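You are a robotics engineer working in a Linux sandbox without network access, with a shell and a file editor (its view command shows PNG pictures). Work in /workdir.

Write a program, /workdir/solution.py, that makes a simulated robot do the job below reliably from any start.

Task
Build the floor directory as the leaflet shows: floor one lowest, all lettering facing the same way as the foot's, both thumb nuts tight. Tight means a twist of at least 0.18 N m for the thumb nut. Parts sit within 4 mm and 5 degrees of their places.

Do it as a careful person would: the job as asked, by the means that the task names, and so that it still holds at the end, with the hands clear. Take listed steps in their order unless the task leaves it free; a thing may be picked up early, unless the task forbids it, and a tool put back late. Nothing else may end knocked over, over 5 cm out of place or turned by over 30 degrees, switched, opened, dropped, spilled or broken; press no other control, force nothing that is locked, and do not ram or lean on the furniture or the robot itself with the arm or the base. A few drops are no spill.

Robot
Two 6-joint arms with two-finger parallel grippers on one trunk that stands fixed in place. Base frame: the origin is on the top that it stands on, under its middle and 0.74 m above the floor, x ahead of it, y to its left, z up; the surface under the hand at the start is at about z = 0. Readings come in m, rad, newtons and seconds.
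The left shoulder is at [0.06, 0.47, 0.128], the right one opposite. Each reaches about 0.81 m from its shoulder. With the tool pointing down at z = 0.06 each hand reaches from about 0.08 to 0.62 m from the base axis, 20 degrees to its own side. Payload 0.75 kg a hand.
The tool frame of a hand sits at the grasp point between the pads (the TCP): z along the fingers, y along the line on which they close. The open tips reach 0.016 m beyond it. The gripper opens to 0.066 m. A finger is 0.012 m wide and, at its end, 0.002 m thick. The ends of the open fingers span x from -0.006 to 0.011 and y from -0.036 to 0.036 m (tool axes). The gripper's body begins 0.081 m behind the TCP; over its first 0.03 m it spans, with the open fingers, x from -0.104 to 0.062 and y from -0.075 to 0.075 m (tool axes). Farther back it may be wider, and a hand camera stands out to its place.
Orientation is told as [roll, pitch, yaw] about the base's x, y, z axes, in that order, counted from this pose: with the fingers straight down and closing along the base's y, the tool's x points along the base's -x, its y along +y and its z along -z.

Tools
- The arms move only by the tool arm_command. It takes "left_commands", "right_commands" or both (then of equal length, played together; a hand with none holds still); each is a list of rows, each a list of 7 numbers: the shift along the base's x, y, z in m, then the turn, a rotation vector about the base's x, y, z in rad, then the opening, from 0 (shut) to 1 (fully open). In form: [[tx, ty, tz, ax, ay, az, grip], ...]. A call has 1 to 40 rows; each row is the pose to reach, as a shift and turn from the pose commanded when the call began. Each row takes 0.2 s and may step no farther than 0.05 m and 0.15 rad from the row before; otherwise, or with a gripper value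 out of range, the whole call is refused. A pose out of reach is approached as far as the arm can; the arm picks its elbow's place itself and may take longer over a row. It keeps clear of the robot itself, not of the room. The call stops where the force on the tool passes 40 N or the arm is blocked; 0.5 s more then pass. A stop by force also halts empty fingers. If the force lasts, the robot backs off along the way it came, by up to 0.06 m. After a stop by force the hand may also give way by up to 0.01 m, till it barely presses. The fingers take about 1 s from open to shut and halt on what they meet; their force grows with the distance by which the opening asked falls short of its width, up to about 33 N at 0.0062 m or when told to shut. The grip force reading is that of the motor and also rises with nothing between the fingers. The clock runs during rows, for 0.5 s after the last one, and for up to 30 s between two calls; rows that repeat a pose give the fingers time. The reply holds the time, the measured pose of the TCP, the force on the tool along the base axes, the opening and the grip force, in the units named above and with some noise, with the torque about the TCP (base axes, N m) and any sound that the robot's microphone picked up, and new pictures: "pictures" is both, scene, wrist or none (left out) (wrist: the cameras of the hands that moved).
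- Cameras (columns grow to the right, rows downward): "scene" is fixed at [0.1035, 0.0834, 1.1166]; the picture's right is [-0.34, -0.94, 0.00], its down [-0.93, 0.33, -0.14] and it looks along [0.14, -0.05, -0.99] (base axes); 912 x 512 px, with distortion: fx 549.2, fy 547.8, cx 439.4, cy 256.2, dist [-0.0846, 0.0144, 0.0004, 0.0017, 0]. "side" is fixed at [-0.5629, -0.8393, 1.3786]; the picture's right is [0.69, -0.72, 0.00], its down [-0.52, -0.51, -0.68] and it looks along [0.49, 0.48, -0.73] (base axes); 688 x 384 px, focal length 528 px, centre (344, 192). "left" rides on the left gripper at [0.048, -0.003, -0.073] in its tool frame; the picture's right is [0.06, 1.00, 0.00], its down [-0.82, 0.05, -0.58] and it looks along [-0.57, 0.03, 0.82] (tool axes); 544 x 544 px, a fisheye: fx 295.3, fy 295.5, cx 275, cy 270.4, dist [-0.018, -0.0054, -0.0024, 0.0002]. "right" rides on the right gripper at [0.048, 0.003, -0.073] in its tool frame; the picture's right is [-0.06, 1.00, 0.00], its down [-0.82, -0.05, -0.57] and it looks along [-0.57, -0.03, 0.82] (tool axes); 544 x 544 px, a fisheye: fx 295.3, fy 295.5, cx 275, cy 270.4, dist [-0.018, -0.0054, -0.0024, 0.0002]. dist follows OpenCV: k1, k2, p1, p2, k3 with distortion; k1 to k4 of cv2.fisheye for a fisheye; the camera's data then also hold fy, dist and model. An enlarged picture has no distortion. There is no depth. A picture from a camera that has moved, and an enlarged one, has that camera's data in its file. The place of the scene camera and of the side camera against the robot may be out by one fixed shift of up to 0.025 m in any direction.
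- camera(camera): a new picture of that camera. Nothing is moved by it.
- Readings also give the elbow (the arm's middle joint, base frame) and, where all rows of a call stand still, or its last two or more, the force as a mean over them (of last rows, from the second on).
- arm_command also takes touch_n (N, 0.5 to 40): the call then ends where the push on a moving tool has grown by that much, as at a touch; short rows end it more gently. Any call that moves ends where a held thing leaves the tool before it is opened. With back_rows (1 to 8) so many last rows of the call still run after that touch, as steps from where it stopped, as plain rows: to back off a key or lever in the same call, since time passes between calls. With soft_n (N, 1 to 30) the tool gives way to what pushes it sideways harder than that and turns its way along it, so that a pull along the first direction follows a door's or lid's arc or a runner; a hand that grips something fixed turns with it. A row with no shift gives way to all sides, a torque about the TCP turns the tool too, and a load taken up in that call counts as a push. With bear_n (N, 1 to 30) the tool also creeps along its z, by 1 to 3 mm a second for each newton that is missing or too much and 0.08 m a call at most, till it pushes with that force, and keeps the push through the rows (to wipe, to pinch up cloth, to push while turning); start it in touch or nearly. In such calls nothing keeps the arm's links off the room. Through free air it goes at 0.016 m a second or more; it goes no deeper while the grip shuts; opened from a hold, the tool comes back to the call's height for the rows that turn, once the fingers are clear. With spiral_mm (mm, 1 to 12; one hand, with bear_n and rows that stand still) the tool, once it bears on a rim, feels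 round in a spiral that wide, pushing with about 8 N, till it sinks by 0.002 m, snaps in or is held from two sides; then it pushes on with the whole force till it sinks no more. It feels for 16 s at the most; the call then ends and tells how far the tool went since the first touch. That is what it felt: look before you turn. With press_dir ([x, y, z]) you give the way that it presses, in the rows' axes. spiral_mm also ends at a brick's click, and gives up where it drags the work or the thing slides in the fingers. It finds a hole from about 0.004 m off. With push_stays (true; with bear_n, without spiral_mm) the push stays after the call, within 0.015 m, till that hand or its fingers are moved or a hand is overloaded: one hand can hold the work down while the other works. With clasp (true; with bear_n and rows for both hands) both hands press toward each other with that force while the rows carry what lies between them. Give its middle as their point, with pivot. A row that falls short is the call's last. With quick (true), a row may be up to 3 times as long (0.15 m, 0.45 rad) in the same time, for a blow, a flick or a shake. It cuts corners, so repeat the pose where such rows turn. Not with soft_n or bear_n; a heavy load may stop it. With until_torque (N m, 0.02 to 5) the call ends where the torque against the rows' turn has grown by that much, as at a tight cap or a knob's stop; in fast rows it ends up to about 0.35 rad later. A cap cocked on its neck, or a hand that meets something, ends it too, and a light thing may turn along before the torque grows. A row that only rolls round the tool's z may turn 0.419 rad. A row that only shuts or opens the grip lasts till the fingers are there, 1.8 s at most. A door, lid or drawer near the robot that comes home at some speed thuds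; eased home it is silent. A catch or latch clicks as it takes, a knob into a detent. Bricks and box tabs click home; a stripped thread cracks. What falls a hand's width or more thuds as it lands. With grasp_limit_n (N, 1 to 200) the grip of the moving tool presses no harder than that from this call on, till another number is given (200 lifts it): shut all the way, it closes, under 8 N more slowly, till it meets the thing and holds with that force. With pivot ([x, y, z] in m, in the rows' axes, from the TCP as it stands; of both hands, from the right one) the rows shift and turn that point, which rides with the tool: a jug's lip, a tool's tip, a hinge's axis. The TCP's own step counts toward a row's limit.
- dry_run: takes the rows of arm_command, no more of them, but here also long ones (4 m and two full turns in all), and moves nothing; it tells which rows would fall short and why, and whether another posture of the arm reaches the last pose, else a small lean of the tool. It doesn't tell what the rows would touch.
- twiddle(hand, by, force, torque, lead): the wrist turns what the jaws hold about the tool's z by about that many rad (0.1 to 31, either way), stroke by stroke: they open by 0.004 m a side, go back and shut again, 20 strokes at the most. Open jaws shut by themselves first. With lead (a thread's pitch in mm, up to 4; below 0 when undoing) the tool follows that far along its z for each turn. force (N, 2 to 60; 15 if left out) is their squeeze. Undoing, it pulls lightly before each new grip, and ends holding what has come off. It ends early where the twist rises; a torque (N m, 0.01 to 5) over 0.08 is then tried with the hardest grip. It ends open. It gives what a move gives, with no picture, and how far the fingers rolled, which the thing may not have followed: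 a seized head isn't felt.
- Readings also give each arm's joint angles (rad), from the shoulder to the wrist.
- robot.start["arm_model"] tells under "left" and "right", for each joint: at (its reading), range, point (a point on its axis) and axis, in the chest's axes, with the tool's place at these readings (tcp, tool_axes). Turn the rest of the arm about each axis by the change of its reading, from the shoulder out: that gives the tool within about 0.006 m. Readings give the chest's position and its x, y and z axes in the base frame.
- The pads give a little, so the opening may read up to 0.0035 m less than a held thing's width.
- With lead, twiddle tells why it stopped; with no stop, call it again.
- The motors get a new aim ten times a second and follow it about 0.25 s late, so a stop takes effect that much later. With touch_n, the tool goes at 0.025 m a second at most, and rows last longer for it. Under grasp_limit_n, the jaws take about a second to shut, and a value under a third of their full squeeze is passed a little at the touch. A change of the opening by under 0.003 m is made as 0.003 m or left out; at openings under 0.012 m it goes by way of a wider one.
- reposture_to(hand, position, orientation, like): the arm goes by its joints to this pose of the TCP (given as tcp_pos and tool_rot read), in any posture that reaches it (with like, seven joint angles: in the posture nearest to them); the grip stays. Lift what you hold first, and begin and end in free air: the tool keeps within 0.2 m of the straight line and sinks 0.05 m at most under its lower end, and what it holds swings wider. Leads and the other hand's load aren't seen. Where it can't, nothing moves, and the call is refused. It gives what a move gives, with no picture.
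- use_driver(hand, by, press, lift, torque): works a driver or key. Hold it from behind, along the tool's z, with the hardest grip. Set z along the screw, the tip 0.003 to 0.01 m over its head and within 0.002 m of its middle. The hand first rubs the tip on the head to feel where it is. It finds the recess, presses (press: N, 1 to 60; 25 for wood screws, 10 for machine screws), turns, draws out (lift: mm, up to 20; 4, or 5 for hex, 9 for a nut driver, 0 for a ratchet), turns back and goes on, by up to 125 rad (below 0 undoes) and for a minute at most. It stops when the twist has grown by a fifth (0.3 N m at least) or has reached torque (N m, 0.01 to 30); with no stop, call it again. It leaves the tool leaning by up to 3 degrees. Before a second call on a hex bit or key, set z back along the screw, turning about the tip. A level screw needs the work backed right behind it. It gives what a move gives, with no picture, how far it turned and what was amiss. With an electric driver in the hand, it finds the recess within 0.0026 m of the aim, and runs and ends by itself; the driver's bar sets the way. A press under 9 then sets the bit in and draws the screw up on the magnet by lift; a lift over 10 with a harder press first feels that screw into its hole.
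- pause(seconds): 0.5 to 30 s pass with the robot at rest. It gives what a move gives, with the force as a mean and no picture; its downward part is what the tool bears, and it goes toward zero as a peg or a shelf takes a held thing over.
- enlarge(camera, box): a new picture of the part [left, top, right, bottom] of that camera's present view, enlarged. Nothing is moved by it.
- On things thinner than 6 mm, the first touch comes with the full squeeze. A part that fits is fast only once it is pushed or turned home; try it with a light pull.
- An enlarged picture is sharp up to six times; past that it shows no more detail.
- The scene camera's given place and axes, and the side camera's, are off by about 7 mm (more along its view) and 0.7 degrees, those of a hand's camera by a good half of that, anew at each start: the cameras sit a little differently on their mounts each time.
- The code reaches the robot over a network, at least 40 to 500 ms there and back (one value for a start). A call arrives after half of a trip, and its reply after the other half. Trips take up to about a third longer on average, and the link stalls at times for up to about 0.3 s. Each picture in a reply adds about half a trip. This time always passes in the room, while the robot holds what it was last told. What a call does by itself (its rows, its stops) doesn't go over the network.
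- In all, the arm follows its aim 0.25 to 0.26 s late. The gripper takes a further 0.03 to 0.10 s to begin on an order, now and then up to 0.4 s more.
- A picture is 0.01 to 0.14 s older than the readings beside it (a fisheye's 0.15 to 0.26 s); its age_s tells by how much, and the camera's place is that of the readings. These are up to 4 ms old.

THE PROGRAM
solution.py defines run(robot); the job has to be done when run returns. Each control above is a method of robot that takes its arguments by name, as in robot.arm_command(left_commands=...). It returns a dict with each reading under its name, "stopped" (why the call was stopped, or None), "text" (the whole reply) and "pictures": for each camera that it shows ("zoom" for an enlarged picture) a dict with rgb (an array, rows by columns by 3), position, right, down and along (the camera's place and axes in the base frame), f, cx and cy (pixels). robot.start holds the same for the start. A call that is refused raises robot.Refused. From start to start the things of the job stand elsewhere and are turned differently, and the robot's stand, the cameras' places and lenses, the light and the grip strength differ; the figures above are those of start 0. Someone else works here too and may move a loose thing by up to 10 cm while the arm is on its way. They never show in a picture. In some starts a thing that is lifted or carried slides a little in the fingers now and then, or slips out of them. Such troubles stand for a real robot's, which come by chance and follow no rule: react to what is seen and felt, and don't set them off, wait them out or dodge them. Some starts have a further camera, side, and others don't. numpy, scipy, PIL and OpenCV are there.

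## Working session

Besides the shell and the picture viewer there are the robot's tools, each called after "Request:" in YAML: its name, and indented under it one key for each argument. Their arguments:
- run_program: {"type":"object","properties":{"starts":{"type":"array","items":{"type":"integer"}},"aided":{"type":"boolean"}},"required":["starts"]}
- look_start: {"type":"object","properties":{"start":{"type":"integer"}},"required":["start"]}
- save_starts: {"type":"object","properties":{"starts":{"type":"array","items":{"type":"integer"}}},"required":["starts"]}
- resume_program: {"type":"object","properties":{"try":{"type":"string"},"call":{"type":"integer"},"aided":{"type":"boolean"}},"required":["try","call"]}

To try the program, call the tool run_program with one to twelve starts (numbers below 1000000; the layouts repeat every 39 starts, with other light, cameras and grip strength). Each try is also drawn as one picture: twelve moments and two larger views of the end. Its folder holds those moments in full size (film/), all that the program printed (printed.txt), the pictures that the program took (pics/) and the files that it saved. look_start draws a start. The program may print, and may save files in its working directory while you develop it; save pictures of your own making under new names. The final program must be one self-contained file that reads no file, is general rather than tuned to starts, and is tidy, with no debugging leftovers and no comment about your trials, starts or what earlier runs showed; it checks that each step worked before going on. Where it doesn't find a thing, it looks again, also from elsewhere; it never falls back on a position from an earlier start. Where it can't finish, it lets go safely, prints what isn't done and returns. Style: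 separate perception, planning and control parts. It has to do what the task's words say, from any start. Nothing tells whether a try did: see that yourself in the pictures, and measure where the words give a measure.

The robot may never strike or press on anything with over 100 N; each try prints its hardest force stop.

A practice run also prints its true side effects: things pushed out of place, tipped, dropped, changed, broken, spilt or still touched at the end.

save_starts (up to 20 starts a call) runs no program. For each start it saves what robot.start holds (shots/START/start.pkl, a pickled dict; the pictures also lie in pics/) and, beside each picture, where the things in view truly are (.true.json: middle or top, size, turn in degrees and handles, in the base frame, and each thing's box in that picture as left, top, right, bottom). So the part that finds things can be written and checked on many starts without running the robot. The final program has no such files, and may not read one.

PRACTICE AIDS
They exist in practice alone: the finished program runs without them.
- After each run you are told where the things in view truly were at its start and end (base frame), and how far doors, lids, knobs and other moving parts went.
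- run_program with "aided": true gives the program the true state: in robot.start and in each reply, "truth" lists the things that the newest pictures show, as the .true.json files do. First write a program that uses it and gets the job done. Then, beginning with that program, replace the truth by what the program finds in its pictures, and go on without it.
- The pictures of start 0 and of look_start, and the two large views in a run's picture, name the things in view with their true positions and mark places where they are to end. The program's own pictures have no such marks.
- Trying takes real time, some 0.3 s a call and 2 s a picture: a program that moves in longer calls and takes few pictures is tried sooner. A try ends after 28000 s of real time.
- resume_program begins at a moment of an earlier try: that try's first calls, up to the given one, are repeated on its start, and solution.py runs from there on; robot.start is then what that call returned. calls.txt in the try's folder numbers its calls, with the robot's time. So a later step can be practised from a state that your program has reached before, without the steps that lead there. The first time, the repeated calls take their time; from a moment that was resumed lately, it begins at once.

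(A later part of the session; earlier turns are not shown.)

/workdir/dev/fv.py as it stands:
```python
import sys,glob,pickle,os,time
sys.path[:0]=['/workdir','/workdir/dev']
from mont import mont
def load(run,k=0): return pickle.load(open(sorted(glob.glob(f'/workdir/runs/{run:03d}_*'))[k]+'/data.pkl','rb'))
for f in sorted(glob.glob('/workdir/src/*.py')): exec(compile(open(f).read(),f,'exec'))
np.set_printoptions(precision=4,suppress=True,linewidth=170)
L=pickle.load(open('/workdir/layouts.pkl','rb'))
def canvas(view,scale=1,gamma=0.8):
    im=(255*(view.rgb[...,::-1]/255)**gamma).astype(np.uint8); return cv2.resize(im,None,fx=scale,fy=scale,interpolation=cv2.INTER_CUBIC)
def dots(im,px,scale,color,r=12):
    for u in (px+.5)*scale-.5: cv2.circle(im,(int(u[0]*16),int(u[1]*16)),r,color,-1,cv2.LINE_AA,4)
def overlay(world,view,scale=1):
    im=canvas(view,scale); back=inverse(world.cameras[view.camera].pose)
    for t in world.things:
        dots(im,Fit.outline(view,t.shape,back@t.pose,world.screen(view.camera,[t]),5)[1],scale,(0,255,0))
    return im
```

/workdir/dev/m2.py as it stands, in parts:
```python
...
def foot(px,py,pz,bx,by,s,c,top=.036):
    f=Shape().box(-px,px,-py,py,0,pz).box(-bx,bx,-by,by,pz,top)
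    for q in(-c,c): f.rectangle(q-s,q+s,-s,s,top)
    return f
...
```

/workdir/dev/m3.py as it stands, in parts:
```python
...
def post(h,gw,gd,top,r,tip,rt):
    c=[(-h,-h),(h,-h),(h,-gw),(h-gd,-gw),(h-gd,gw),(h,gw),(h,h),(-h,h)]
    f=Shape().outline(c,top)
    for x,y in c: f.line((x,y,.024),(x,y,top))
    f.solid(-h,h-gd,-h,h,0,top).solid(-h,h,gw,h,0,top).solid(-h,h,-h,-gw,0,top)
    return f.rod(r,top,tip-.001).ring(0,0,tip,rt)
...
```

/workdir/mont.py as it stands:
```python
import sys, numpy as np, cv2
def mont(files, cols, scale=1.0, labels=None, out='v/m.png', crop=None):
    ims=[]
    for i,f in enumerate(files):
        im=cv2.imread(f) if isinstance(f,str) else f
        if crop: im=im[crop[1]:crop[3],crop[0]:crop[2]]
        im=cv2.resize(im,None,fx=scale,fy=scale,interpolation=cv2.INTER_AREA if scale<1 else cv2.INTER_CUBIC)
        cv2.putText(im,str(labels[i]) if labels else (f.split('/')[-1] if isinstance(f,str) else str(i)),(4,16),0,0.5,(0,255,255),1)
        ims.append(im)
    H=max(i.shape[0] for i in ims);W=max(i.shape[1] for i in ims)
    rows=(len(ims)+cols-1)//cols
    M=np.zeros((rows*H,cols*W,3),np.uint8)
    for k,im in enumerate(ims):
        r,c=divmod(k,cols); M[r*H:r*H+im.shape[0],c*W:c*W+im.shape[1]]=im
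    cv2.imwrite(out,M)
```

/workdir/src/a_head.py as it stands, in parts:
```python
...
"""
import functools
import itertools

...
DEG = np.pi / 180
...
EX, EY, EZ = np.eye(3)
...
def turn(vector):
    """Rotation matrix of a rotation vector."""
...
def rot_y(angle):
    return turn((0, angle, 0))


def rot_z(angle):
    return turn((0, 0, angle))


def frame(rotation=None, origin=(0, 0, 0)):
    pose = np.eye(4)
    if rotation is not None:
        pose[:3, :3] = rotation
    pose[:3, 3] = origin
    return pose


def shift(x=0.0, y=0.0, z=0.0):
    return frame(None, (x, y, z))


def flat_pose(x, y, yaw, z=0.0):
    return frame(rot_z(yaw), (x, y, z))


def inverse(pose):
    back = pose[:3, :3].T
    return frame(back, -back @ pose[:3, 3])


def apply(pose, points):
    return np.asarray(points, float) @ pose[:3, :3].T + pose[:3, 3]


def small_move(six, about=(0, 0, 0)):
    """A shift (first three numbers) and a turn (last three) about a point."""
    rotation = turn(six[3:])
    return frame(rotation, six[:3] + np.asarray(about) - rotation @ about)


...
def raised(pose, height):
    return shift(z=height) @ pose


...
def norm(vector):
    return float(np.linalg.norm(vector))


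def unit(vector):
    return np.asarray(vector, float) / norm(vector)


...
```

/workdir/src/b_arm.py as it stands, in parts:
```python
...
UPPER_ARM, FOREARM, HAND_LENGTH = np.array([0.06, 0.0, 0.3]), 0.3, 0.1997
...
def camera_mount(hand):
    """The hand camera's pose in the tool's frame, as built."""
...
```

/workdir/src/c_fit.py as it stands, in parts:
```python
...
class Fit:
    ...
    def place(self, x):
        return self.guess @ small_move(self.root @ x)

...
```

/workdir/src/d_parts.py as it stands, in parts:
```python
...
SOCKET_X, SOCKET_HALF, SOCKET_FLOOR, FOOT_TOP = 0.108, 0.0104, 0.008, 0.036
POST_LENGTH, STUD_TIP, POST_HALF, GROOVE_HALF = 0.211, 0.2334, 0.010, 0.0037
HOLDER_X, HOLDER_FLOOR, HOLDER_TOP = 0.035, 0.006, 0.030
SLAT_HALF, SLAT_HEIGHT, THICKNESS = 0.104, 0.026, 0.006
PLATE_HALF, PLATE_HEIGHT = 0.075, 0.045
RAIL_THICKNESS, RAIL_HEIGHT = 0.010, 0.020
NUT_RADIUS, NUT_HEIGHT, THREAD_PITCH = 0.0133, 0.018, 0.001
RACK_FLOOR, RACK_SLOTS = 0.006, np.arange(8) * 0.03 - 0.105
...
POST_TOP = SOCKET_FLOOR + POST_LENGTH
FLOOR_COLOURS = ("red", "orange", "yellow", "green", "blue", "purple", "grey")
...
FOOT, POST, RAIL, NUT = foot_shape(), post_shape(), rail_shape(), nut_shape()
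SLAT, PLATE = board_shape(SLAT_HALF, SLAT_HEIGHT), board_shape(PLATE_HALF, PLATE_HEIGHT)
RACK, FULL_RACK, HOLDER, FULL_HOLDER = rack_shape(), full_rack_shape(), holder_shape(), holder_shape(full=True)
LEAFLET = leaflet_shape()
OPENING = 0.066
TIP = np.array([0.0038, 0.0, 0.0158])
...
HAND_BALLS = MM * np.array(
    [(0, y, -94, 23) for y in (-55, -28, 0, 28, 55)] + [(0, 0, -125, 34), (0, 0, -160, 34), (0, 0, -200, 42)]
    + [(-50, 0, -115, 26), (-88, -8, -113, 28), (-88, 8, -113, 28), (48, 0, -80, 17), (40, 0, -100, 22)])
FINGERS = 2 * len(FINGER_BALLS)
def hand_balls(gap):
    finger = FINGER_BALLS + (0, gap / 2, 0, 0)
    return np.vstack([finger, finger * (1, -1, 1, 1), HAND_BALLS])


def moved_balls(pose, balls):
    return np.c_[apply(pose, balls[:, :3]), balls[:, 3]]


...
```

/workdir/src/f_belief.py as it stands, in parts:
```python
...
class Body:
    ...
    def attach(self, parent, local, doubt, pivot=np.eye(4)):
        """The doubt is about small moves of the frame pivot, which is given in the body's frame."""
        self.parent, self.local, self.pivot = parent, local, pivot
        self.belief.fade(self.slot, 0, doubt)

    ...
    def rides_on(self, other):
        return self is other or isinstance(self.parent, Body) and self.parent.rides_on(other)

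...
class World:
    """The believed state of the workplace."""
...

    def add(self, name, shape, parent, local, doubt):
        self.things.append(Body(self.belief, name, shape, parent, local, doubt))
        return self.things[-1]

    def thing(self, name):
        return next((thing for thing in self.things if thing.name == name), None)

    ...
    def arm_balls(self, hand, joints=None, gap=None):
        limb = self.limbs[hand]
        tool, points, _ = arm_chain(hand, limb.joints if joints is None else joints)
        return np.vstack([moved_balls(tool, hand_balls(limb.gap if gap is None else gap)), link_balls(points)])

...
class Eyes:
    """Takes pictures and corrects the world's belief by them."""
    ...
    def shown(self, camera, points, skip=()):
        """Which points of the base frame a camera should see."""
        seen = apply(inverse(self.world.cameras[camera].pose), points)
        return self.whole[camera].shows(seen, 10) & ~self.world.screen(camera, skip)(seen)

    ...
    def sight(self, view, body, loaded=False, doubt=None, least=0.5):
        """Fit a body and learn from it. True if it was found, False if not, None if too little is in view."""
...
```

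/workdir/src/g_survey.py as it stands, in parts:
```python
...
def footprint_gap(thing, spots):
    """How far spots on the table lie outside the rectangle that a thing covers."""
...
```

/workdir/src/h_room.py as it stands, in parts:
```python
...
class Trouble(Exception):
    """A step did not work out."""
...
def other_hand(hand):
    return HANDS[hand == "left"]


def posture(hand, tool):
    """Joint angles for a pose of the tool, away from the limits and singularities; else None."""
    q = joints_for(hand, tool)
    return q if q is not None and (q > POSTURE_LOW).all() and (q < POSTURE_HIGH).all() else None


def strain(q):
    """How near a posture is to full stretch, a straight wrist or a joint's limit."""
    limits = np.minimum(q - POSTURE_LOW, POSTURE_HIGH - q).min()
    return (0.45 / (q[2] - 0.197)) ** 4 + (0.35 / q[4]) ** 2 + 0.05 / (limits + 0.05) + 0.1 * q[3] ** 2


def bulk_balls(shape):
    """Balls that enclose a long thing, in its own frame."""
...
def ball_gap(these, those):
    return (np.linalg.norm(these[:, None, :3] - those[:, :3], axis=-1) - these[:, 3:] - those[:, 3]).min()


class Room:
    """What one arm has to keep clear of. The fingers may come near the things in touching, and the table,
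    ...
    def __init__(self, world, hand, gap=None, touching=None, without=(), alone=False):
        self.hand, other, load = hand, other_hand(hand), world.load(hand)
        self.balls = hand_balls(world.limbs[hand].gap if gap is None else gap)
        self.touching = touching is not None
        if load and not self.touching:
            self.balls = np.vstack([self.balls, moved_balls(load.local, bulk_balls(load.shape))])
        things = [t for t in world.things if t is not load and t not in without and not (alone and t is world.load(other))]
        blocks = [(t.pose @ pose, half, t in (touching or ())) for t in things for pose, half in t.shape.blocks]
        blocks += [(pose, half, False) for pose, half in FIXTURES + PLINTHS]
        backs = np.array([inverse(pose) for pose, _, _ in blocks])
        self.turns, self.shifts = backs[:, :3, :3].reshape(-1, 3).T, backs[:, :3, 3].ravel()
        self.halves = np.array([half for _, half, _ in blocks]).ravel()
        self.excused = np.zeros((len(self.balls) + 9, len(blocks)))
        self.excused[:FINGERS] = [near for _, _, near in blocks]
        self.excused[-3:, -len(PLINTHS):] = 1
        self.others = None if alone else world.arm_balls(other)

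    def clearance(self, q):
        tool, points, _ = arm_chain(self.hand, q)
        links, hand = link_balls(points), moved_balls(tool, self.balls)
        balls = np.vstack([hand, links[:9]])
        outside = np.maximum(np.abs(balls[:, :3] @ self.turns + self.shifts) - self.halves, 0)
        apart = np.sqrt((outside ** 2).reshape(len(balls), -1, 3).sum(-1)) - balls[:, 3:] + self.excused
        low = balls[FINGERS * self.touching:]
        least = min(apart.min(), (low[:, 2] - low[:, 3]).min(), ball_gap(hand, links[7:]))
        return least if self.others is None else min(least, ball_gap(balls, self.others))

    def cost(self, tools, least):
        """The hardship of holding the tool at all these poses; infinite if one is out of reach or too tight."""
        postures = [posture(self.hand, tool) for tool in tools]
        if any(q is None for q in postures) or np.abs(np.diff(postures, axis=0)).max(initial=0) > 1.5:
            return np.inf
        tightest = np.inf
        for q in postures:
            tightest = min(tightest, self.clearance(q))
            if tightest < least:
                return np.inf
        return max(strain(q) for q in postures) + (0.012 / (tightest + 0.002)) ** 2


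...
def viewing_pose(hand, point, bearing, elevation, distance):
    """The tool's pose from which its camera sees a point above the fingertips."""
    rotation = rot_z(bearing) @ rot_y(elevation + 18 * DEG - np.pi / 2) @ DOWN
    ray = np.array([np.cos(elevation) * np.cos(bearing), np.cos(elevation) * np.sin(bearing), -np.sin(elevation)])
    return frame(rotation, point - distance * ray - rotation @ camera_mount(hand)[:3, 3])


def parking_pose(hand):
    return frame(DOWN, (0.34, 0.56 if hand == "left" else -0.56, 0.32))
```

```bash
cd /workdir && cat > src/i_grasp.py <<'E'
# ======================================================================================================
# Planning: grasps and changes of grasp
# ======================================================================================================

PAD = np.array([0.0035, 0.0, 0.012])
Grasp = collections.namedtuple("Grasp", "pose width cost")


def pinches(points, closing, approach, tilts, width, pad=PAD, cost=0.0):
    """Grasps at points of a thing that close along one of its axes, and come along another or tilted from it."""
    grasps = []
    for point, side, tilt in itertools.product(points, (1, -1), tilts):
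        y, z = side * closing, turn(tilt * DEG * side * closing) @ approach
        rotation = np.c_[np.cross(y, z), y, z]
        grasps.append(Grasp(frame(rotation, point - rotation @ pad), width, cost + (tilt / 45) ** 2))
    return grasps


def along_x(places, y, z):
    return [np.array([x, y, z]) for x in places]


def board_grasps(half, height):
    places, tilts = np.array([-1, -0.6, -0.2, -0.1, 0, 0.1, 0.2, 0.6, 1]) * (half - 0.018), (-42, -30, -20, -12, 0, 12, 20, 30, 42)
    grasps = pinches(along_x(places, 0, height - 0.012), EY, -EZ, tilts, THICKNESS)
    for side in (-1, 1):
        grasps += pinches(along_x(places[::4], -side * 0.0023, height / 2), EZ, side * EY, (-20, 0, 20), height, cost=2)
    return grasps + pinches(along_x(places[::4], 0, 0.012), EY, EZ, (-30, 0, 30), THICKNESS, cost=2)


def post_grasps():
    grasps, tilts = [], (-80, -60, -45, -30, -15, 0, 15, 30, 45, 60, 80)
    for closing, across, cost in ((EY, EX, 0), (EX, EY, 0.5)):
        grasps += pinches([(POST_LENGTH - 0.015) * EZ], closing, -EZ, tilts, 2 * POST_HALF, cost=cost)
        for side in (-1, 1):
            grasps += pinches([0.06 * EZ, 0.11 * EZ], closing, side * across, (-25, 0, 25), 2 * POST_HALF, cost=2)
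    return grasps


def rail_grasps():
    places = np.array([-0.09, -0.06, -0.03, 0, 0.03, 0.06, 0.09])
    grasps = pinches(along_x(places, 0, 0.007), EY, -EZ, (-35, -20, 0, 20, 35), 0.026)
    grasps += pinches(along_x(places[::3], 0, 0.003), EY, EZ, (-25, 0, 25), 0.026, cost=2)
    for side in (-1, 1):
        grasps += pinches(along_x(places[1::2], 0, 0.01), EZ, side * EY, (-25, 0, 25), RAIL_HEIGHT, cost=2)
    return grasps


def nut_grasps():
    grasps, pad = [], np.array([0, 0, 0.012])
    for bearing in np.arange(0, np.pi, np.pi / 6):
        closing = rot_z(bearing) @ EY
        grasps += pinches([0.011 * EZ], closing, -EZ, (-15, -10, -5, 0, 5, 10, 15), 2 * NUT_RADIUS, pad)
        grasps += pinches([0.011 * EZ], closing, -EZ, (-45, -30, 30, 45), 2 * NUT_RADIUS)
        grasps += pinches([0.011 * EZ], closing, EZ, (0,), 2 * NUT_RADIUS, pad, cost=2)
    return grasps


GRASPS = {SLAT: board_grasps(SLAT_HALF, SLAT_HEIGHT), PLATE: board_grasps(PLATE_HALF, PLATE_HEIGHT),
          POST: post_grasps(), RAIL: rail_grasps(), NUT: nut_grasps()}


def open_gap(width):
    """The opening with which the fingers go round a thing of this width."""
    return min(width + (0.012 if width < 0.01 else 0.018), OPENING)


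def backed(tool, distance):
    return tool @ shift(z=-distance)


def crowding(grasps, others):
    """For each pair of grasps on one thing, the hardship of two hands holding it so; infinite where they clash."""
    these, those = (np.array([moved_balls(g.pose, hand_balls(open_gap(g.width))) for g in group]) for group in (grasps, others))
    gaps = np.array([(np.linalg.norm(those[:, :, None, :3] - balls[:, :3], axis=-1) - those[..., 3:] - balls[:, 3]).min((1, 2))
                     for balls in these])
    return np.where(gaps > 0.003, 2 + (0.06 / np.maximum(gaps, 0.003)) ** 1.5, np.inf)


@functools.lru_cache(maxsize=None)
def crowding_table(shape):
    return crowding(GRASPS[shape], GRASPS[shape])


def droop(shape, grasp):
    """The hardship of carrying a thing by a point far from its middle."""
    middle = shape.blocks[0][0][:3, 3]
    return (norm((apply(grasp.pose, PAD) - middle)[:2]) / 0.1) ** 2


class Transfer:
    """Plans how a thing gets into a hand that holds it fit for its mating: by picking it up, by handing it over,
    and by setting it down for a fresh grasp. The worth of a grasp is the hardship that is left from it on."""

    RELAY, HOVER, LIFT = 12.0, 0.06, 0.045

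    def __init__(self, world, thing, mating):
        self.world, self.thing, self.mating, self.grasps = world, thing, mating, GRASPS[thing.shape]
        own = np.array([grasp.cost + droop(thing.shape, grasp) for grasp in self.grasps])
        self.final = {hand: own + [cost for cost, _ in mating.options(hand, self.grasps)] for hand in HANDS}
        self.worth = dict(self.final)
        if thing.shape is NUT:
            upright = np.array([grasp.pose[2, 2] < -0.6 for grasp in self.grasps])
            relayed = np.where(upright, own + self.RELAY + min(costs.min() for costs in self.final.values()), np.inf)
            self.worth = {hand: np.minimum(self.worth[hand], relayed) for hand in HANDS}
        for _ in range(2):
            self.worth = {hand: np.minimum(self.worth[hand], own + (crowding_table(thing.shape) + self.worth[other_hand(hand)]).min(1))
                          for hand in HANDS}

    def picking_cost(self, room, pose, grasp):
        tool = pose @ grasp.pose
        if tool[2, 2] > -0.15 or apply(tool, TIP)[2] < 0.0005:
            return np.inf
        return room.cost([tool, backed(tool, self.HOVER), raised(tool, self.LIFT)], 0.003)

    def picking_room(self, hand, width):
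        support = self.thing.parent
        near = [t for t in self.world.things if t is self.thing or support in self.world.things and t.rides_on(support)]
        return Room(self.world, hand, open_gap(width), touching=near, alone=True)

    def pick(self, shunned=()):
        """The hand and the grasp with which to pick the thing up from where it rests."""
        best, best_cost, rooms = None, np.inf, functools.lru_cache(None)(self.picking_room)
        for worth, hand, number in sorted((w, hand, n) for hand in HANDS for n, w in enumerate(self.worth[hand])):
            if worth >= best_cost:
                break
            grasp = self.grasps[number]
            cost = worth + self.picking_cost(rooms(hand, grasp.width), self.thing.pose, grasp)
            cost += 3 * sum(hand == h and grasp is g for h, g in shunned)
            if cost < best_cost:
                best, best_cost = (hand, grasp), cost
        if best is None:
            raise Trouble(f"no way to pick up the {self.thing.name}")
        return best

    def handover(self, giver, held):
        """The other hand's grasp and the pose in the air at which it takes the thing over; None if there is none."""
        taker, costs = other_hand(giver), crowding([held], self.grasps)[0] + self.worth[other_hand(giver)]
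        rooms = {hand: Room(self.world, hand, OPENING, without=[self.thing], alone=True) for hand in HANDS}
        best, best_cost = None, np.inf
        for number in np.argsort(costs)[:12]:
            grasps = {giver: held, taker: self.grasps[number]}
            for pose, hardship in self.meeting_poses(grasps["left"].pose, grasps["right"].pose):
                if costs[number] + hardship < best_cost:
                    tools = {hand: pose @ grasps[hand].pose for hand in HANDS}
                    cost = costs[number] + hardship
                    for hand in HANDS:
                        if cost < best_cost:
                            cost += rooms[hand].cost([tools[hand], backed(tools[hand], self.HOVER)], 0.02)
                    if cost < best_cost and self.arms_apart(tools) and rooms[giver].spare(self.thing.shape, pose) > 0.03:
                        best, best_cost = (self.grasps[number], pose), cost
        return best

    def arms_apart(self, tools):
        left, right = (self.world.arm_balls(hand, posture(hand, tools[hand]), 0.0) for hand in HANDS)
        hand = FINGERS + len(HAND_BALLS)
        return min(ball_gap(left[hand:], right), ball_gap(left, right[hand:])) > 0.03

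    @staticmethod
    def meeting_poses(left, right):
        """Poses of the thing that bring two grasps between the arms, each with a hardship."""
        wrists = [apply(tool, (0, 0, -HAND_LENGTH)) for tool in (left, right)]
        middle = (left[:3, 3] + right[:3, 3]) / 2
        across, under = unit(wrists[0] - wrists[1]), middle - (wrists[0] + wrists[1]) / 2
        under = under - across * (under @ across)
        under = unit(under) if norm(under) > 0.01 else unit(np.cross(across, left[:3, 1]))
        level = np.array([np.cross(under, across), across, -under])
        for x, y, z, pitch in itertools.product((0.2, 0.28, 0.36), (-0.08, 0, 0.08), (0.14, 0.22, 0.31), (0, -25, -50)):
            rotation = rot_y(pitch * DEG) @ level
            yield frame(rotation, np.array([x, y, z]) - rotation @ middle), 2 * z + (pitch / 50) ** 2

    def relay(self, hand, held):
        """A free spot on the table at which to set the thing down, so that a better grasp can be had."""
        givers, takers = self.picking_room(hand, held.width), {h: self.picking_room(h, held.width) for h in HANDS}
        goals = sorted((cost, h, n) for h in HANDS for n, cost in enumerate(self.final[h]) if cost < np.inf)[:12]
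        others = [thing for thing in self.world.things if not thing.parent]
        best, best_cost = None, np.inf
        for spot in itertools.product(np.arange(0.12, 0.45, 0.04), np.arange(-0.28, 0.3, 0.04)):
            if min(footprint_gap(thing, spot) for thing in others) > 0.045:
                poses = [flat_pose(*spot, yaw) for yaw in np.arange(0, 2 * np.pi, np.pi / 4)]
                give, pose = min(((self.picking_cost(givers, pose, held), pose) for pose in poses), key=lambda item: item[0])
                for cost, taker, number in goals:
                    for turned in poses[::2] if give + cost < best_cost else ():
                        total = give + cost + self.picking_cost(takers[taker], turned, self.grasps[number])
                        if total < best_cost:
                            best, best_cost = pose, total
        return best


# ======================================================================================================
# Planning: viewpoints
# ======================================================================================================

def viewpoint(world, eyes, hand, points, distance, wish, keep_off=()):
    """Joint angles from which a hand's camera shows the points; wish(ray) is the hardship of looking along a ray.
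    The other arm needs room for the postures in keep_off. None if there is no such place."""
    room, centre, options = Room(world, hand, OPENING), points.mean(0), []
    room.others = np.vstack([room.others] + [world.arm_balls(other_hand(hand), q) for q in keep_off])
    for bearing, elevation, stretch in itertools.product(np.arange(-180, 180, 15), (5, 20, 35, 50, 65, 80), (0.8, 1, 1.3, 1.7)):
        tool = viewing_pose(hand, centre, bearing * DEG, elevation * DEG, stretch * distance)
        q = posture(hand, tool)
        if q is not None:
            ray = unit(centre - apply(tool, camera_mount(hand)[:3, 3]))
            way = np.abs(q - world.limbs[hand].joints).max()
            options.append((0.3 * strain(q) + 4 * np.log(stretch) ** 2 + wish(ray) + 0.3 * way, q))
    best, best_cost = None, np.inf
    for cost, q in sorted(options, key=lambda option: option[0]):
        if cost >= best_cost:
            break
        if room.clearance(q) > 0.03:
            with world.supposing(hand, q):
                share = eyes.shown(hand, points).mean()
            if share > 0 and cost + 8 * (1 - share) < best_cost:
                best, best_cost = q, cost + 8 * (1 - share)
    return best


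def looking(direction, weight=3.0, either_way=False):
    """A wish for the line of sight."""
    def wish(ray):
        along = ray @ unit(direction)
        return weight * (1 - (abs(along) if either_way else along))

    return wish


def dipping(degrees, weight=6.0):
    return lambda ray: weight * (np.arcsin(-ray[2]) - degrees * DEG) ** 2


E
cat > src/j_mate.py <<'E'
# ======================================================================================================
# Planning: the matings
# ======================================================================================================

class Mating:
    """How a part goes to its place. A variant is one way to do it; path(variant) gives the part's poses from
    the hover to the seat in the foot's frame, and unfit(grasp) the hardship of doing it with a grasp."""

    RETREAT, LEAST = 0.05, 0.002

    def __init__(self, world, thing):
        self.world, self.thing, self.foot = world, thing, world.thing("foot")

    def built(self):
        return [thing for thing in self.world.things if thing.rides_on(self.foot)]

    def tools(self, variant, grasp):
        tools = [self.foot.pose @ pose @ grasp.pose for pose in self.path(variant)]
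        return tools + [self.retreat(tools[-1])]

    def retreat(self, tool):
        return backed(tool, self.RETREAT)

    def options(self, hand, grasps):
        """For each grasp, the least hardship of the mating, and the variant that has it."""
        rooms = functools.lru_cache(None)(
            lambda width: Room(self.world, hand, open_gap(width), self.built(), [self.thing], alone=True))
        options = []
        for grasp in grasps:
            unfit = self.unfit(grasp)
            costs = [unfit + rooms(grasp.width).cost(self.tools(variant, grasp), self.LEAST) if unfit < np.inf else unfit
                     for variant in self.variants]
            options.append((min(costs), self.variants[int(np.argmin(costs))]))
        return options


def pivoted(pose, point, vector):
    """A pose turned by a rotation vector about a point, both given in its own frame."""
    return pose @ small_move(np.r_[0, 0, 0, vector], point)


class PostMating(Mating):
    """A post leans so that one corner dips into the socket, is pushed into the socket's corner, and rises upright."""

    LEAN, INSET, PUSH = 13 * DEG, 0.0035, 0.003

    def __init__(self, world, thing, sides):
        super().__init__(world, thing)
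        self.variants = [(side, np.array([u, v, 0])) for side in sides for u in (-1, 1) for v in (-1, 1)]

    def seat(self, variant):
        return flat_pose(variant[0] * SOCKET_X, 0, np.pi * (variant[0] > 0), SOCKET_FLOOR)

    def stage(self, variant, lean, inset, depth):
        corner = variant[1]
        upright = self.seat(variant) @ shift(*corner * (SOCKET_HALF - POST_HALF - inset) + (FOOT_TOP - SOCKET_FLOOR - depth) * EZ)
        return pivoted(upright, POST_HALF * corner, lean * np.cross(EZ, corner))

    def path(self, variant):
        return [self.stage(variant, self.LEAN, self.INSET, -0.02), self.stage(variant, 0, 0, 0.008), self.seat(variant)]

    def unfit(self, grasp):
        return 0.0 if apply(grasp.pose, PAD)[2] > 0.17 else np.inf


class SlatMating(Mating):
    """A slat is rolled so that its lower edge finds the grooves, rolled back, and lowered onto the stack."""

    ROLL, LEAST = 30 * DEG, 0.003

    def __init__(self, world, thing, floor):
        super().__init__(world, thing)
        self.floor, self.variants = floor, [-1, 1]

    def seat(self, variant=None):
        return shift(z=FOOT_TOP + self.floor * SLAT_HEIGHT)

    def stage(self, variant, roll, depth):
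        return pivoted(shift(z=POST_TOP - depth), variant * THICKNESS / 2 * EY, -variant * roll * EX)

    def path(self, variant):
        heights = np.arange(self.seat()[2, 3], POST_TOP, 0.026)[::-1]
        return [self.stage(variant, self.ROLL, -0.035), self.stage(variant, self.ROLL, 0)] + [shift(z=z) for z in heights]

    def retreat(self, tool):
        return raised(tool, POST_TOP + 0.045 - tool[2, 3])

    def unfit(self, grasp):
        pad = apply(grasp.pose, PAD)
        return (pad[0] / 0.03) ** 2 if grasp.width == THICKNESS and grasp.pose[2, 2] < 0 and abs(pad[0]) < 0.06 else np.inf


class RailMating(Mating):
    variants = [0, np.pi]

    def seat(self, variant):
        return flat_pose(0, 0, variant, POST_TOP)

    def path(self, variant):
        return [raised(self.seat(variant), 0.045), self.seat(variant)]

    def unfit(self, grasp):
        pad = apply(grasp.pose, PAD)
        return (pad[0] / 0.04) ** 2 if grasp.pose[2, 2] < -0.7 and abs(pad[0]) < 0.07 else np.inf


class NutMating(Mating):
    def __init__(self, world, thing, sides):
        super().__init__(world, thing)
        self.variants = [(side, yaw) for side in sides for yaw in np.arange(0, 2 * np.pi, np.pi / 6)]

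    def seat(self, variant):
        return flat_pose(variant[0] * SOCKET_X, 0, variant[1], POST_TOP + RAIL_THICKNESS)

    def path(self, variant):
        seat = self.seat(variant)
        return [raised(seat, 0.024), seat @ flat_pose(0, 0, 0.5, 0.012), seat @ flat_pose(0, 0, -0.5, 0.012), seat]

    def retreat(self, tool):
        return backed(tool, 0.03)

    def unfit(self, grasp):
        lean = np.arccos(-grasp.pose[2, 2].clip(-1, 1))
        return (lean / (4 * DEG)) ** 2 if lean < 18 * DEG else np.inf


class PlateMating(Mating):
    """The plate leans so that one corner dips into the rail's slot, like a post."""

    ROLL, PITCH = 20 * DEG, 3 * DEG
    variants = [np.array([u, v, 0]) for u in (-1, 1) for v in (-1, 1)]

    def seat(self, variant=None):
        return shift(z=POST_TOP + RAIL_THICKNESS)

    def stage(self, corner, share, inset, depth):
        upright = shift(*corner * (0.001 - np.asarray(inset)) + (POST_TOP + RAIL_HEIGHT - depth) * EZ)
        lean = share * np.array([-corner[1] * self.ROLL, corner[0] * self.PITCH, 0])
        return pivoted(upright, corner * (PLATE_HALF, THICKNESS / 2, 0), lean)

    def path(self, variant):
        return [self.stage(variant, 1, 0.004, -0.02), self.seat()]

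    def unfit(self, grasp):
        pad = apply(grasp.pose, PAD)
        return (pad[0] / 0.04) ** 2 if grasp.width == THICKNESS and grasp.pose[2, 2] < 0 else np.inf


E
python3 - <<'E'
p='/workdir/src/a_head.py'; s=open(p).read()
s=s.replace("import functools\n","import collections\nimport contextlib\nimport functools\n")
open(p,'w').write(s)
p='/workdir/src/f_belief.py'; s=open(p).read()
s=s.replace('''    def add(self, name, shape, parent''','''    @contextlib.contextmanager
    def supposing(self, hand, joints):
        """The world as it would be with an arm at other joint angles."""
        limb = self.limbs[hand]
        read, limb.read = limb.read, joints - limb.offset
        yield
        limb.read = read

    def add(self, name, shape, parent''')
open(p,'w').write(s)
p='/workdir/src/h_room.py'; s=open(p).read()
s=s.replace('''        if load and not self.touching:''','''        if load and load not in without and not self.touching:''')
s=s.replace('''        outside = np.maximum(np.abs(balls[:, :3] @ self.turns + self.shifts) - self.halves, 0)
        apart = np.sqrt((outside ** 2).reshape(len(balls), -1, 3).sum(-1)) - balls[:, 3:] + self.excused
''','''        apart = self.apart(balls) + self.excused
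''')
s=s.replace('''    def clearance(self, q):''','''    def apart(self, balls):
        outside = np.maximum(np.abs(balls[:, :3] @ self.turns + self.shifts) - self.halves, 0)
        return np.sqrt((outside ** 2).reshape(len(balls), -1, 3).sum(-1)) - balls[:, 3:]

    def spare(self, shape, pose):
        """The room round a thing that is held at this pose."""
        balls = moved_balls(pose, bulk_balls(shape))
        return min(self.apart(balls).min(), (balls[:, 2] - balls[:, 3]).min())

    def clearance(self, q):''')
s=s.replace('''        postures = [posture(self.hand, tool) for tool in tools]
        if any(q is None for q in postures) or np.abs(np.diff(postures, axis=0)).max(initial=0) > 1.5:
            return np.inf
''','''        postures = list(itertools.takewhile(lambda q: q is not None, (posture(self.hand, tool) for tool in tools)))
        if len(postures) < len(tools) or np.abs(np.diff(postures, axis=0)).max(initial=0) > 1.5:
            return np.inf
''')
open(p,'w').write(s)
p='/workdir/src/d_parts.py'; s=open(p).read()
open(p,'w').write(s)
E
cat > dev/lay.py <<'E'
from fv import *
import json
def truth(s):
    T={}
    for f in glob.glob(f'/workdir/shots/{s}/pics/*true.json'):
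        j=json.load(open(f)); j=j if isinstance(j,list) else j.get('things',[])
        for x in j: T[(x['name'],tuple(x['centre']))]=x
    for x in L[s]: T[(x['name'],tuple(x['centre']))]=x
    return list(T.values())
class Fake:
    def __init__(s,st): s.start=st
def make(s):
    st=pickle.load(open(f'/workdir/shots/{s}/start.pkl','rb')); w=World(st); X=truth(s); by=lambda n:[x for x in X if x['name']==n]
    P=lambda x,z=0:flat_pose(*x['centre'][:2],x['yaw']*DEG,z); z=np.zeros(6)
    f=by('sign foot'); w.add('foot',FOOT,None,P(f[0]) if f else flat_pose(.33,-.07,-np.pi/2),z)
    pl=by('welcome plate')[0]; rack=w.add('rack',RACK,None,P(pl)@shift(y=-.105),z)
    for n,y in zip(('blue','orange','green','grey','red','purple','yellow','plate'),RACK_SLOTS): w.add(n,PLATE if n=='plate' else SLAT,rack,shift(0,y,RACK_FLOOR),z)
    a,b=by('grooved post'); c=(np.array(a['centre'])+b['centre'])/2; d=np.array(a['centre'])-b['centre']
    h=w.add('holder',HOLDER,None,flat_pose(*c[:2],np.arctan2(d[1],d[0])),z)
    for n,x in (('first post',a),('second post',b)): w.add(n,POST,h,inverse(h.pose)@P(x,HOLDER_FLOOR),z)
    w.add('rail',RAIL,None,P(by('top rail')[0]),z)
    for n,x in zip(('first nut','second nut'),by('thumb nut')): w.add(n,NUT,None,P(x),z)
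    l=by('leaflet'); w.add('leaflet',LEAFLET,None,P(l[0]) if l else flat_pose(.66,0,-np.pi/2),z)
    for h in HANDS: w.limbs[h].read=posture(h,parking_pose(h))
    return w,Eyes(Fake(st),w)
def gs(g):
    p=apply(g.pose,PAD); return f"[{p[0]*1e3:.0f} t{np.degrees(np.arcsin(g.pose[0,2] if abs(g.pose[0,1])<.5 else g.pose[1,2])):.0f} x{g.pose[0,0]:+.0f}]"
E
cat > dev/p1.py <<'E'
from lay import *
z=np.zeros(6)
for s in map(int,sys.argv[1:]):
    w,eyes=make(s); foot=w.thing('foot'); out=f'{s} foot{foot.pose[:2,3]}'; t0=time.time()
    def do(thing,m):
        global out
        T=Transfer(w,thing,m)
        try: hand,g=T.pick()
        except Trouble as e: out+=f' {thing.name}:NOPICK({min(v.min() for v in T.final.values()):.0f})'; thing.attach(foot,m.seat(m.variants[0]),z); return m.variants[0]
        c,v=m.options(hand,[g])[0]; out+=f' {thing.name[:3]}:{hand[0]}{gs(g)}'
        if c==np.inf:
            thing.attach(w.tools[hand],inverse(g.pose),z)
            if thing.shape is NUT:
                P=T.relay(hand,g)
                if P is None: out+='NORELAY'
                else: thing.attach(None,P,z); out+=f'>{P[:2,3]}'; hand,g=T.pick(); out+=f'{hand[0]}{gs(g)}'
            else:
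                H=T.handover(hand,g)
                if H is None: out+='NOHANDOVER'
                else: hand=other_hand(hand); out+=f'>{gs(H[0])}{crowding([g],[H[0]])[0,0]:.0f}@{H[1][:3,3].round(2)}'; g=H[0]
            c,v=m.options(hand,[g])[0]
        out+=f'={c:.0f}'; thing.attach(foot,m.seat(v),z); return v
    sides=[-1,1]
    for n in ('first post','second post'): sides.remove(do(w.thing(n),PostMating(w,w.thing(n),sides))[0])
    for k,n in enumerate(FLOOR_COLOURS):
        m=SlatMating(w,w.thing(n),k)
        if k in (0,4): do(w.thing(n),m)
        else: w.thing(n).attach(foot,m.seat(),z)
    do(w.thing('rail'),RailMating(w,w.thing('rail'))); sides=[-1,1]
    for n in ('first nut','second nut'):
        if w.thing(n): sides.remove(do(w.thing(n),NutMating(w,w.thing(n),sides))[0])
    do(w.thing('plate'),PlateMating(w,w.thing('plate')))
    print(out,round(time.time()-t0))
E
python3 dev/p1.py 0 1 2 5
```

```text
0 foot[0.33 0.03] fir:r[0 t0 x+1]=1 sec:r[0 t-45 x+1]=1 red:l[-9 t12 x-1]=2 blu:l[0 t12 x-1]=1 rai:l[0 t20 x+1]=0 fir:r[3 t2 x+1]=2 sec:r[-3 t-4 x-1]>[0.16 0.  ]l[-2 t0 x-1]=0 pla:l[-6 t20 x+1]=0 8
1 foot[ 0.28 -0.02] fir:r[0 t0 x+1]=0 sec:r[0 t-30 x+1]=1 red:l[-86 t42 x+1]>[9 t-12 x+1]5@[0.36 0.04 0.11]=2 blu:l[9 t20 x-1]=1 rai:r[0 t20 x-1]=0 fir:r[-0 t0 x-0]=0 sec:r[3 t2 x+1]>[0.16 0.  ]l[-3 t0 x-1]=0 pla:l[0 t30 x+1]=0 5
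2 foot[ 0.33 -0.07] fir:r[0 t0 x+1]=0 sec:r[0 t-30 x+1]=0 red:l[-86 t42 x+1]>[9 t-12 x+1]5@[0.2  0.04 0.11]=2 blu:l[86 t-42 x-1]>[-17 t-12 x+1]4@[ 0.2  -0.03  0.11]=1 rai:r[0 t-20 x-1]=0 fir:r[-3 t0 x-1]=0 sec:l[2 t-9 x+0]=7 pla:l[-6 t42 x+1]=0 5
5 foot[ 0.28 -0.02] fir:r[0 t0 x+1]=0 sec:r[0 t-30 x+1]=1 red:l[-86 t42 x+1]>[9 t-12 x+1]5@[0.36 0.04 0.11]=2 blu:l[9 t20 x-1]=1 rai:r[0 t20 x+1]=0 fir:r[-3 t-5 x-1]=6 sec:r[0 t-5 x+0]>[0.16 0.04]l[-2 t0 x-1]=0 pla:l[0 t30 x+1]=0 5
```

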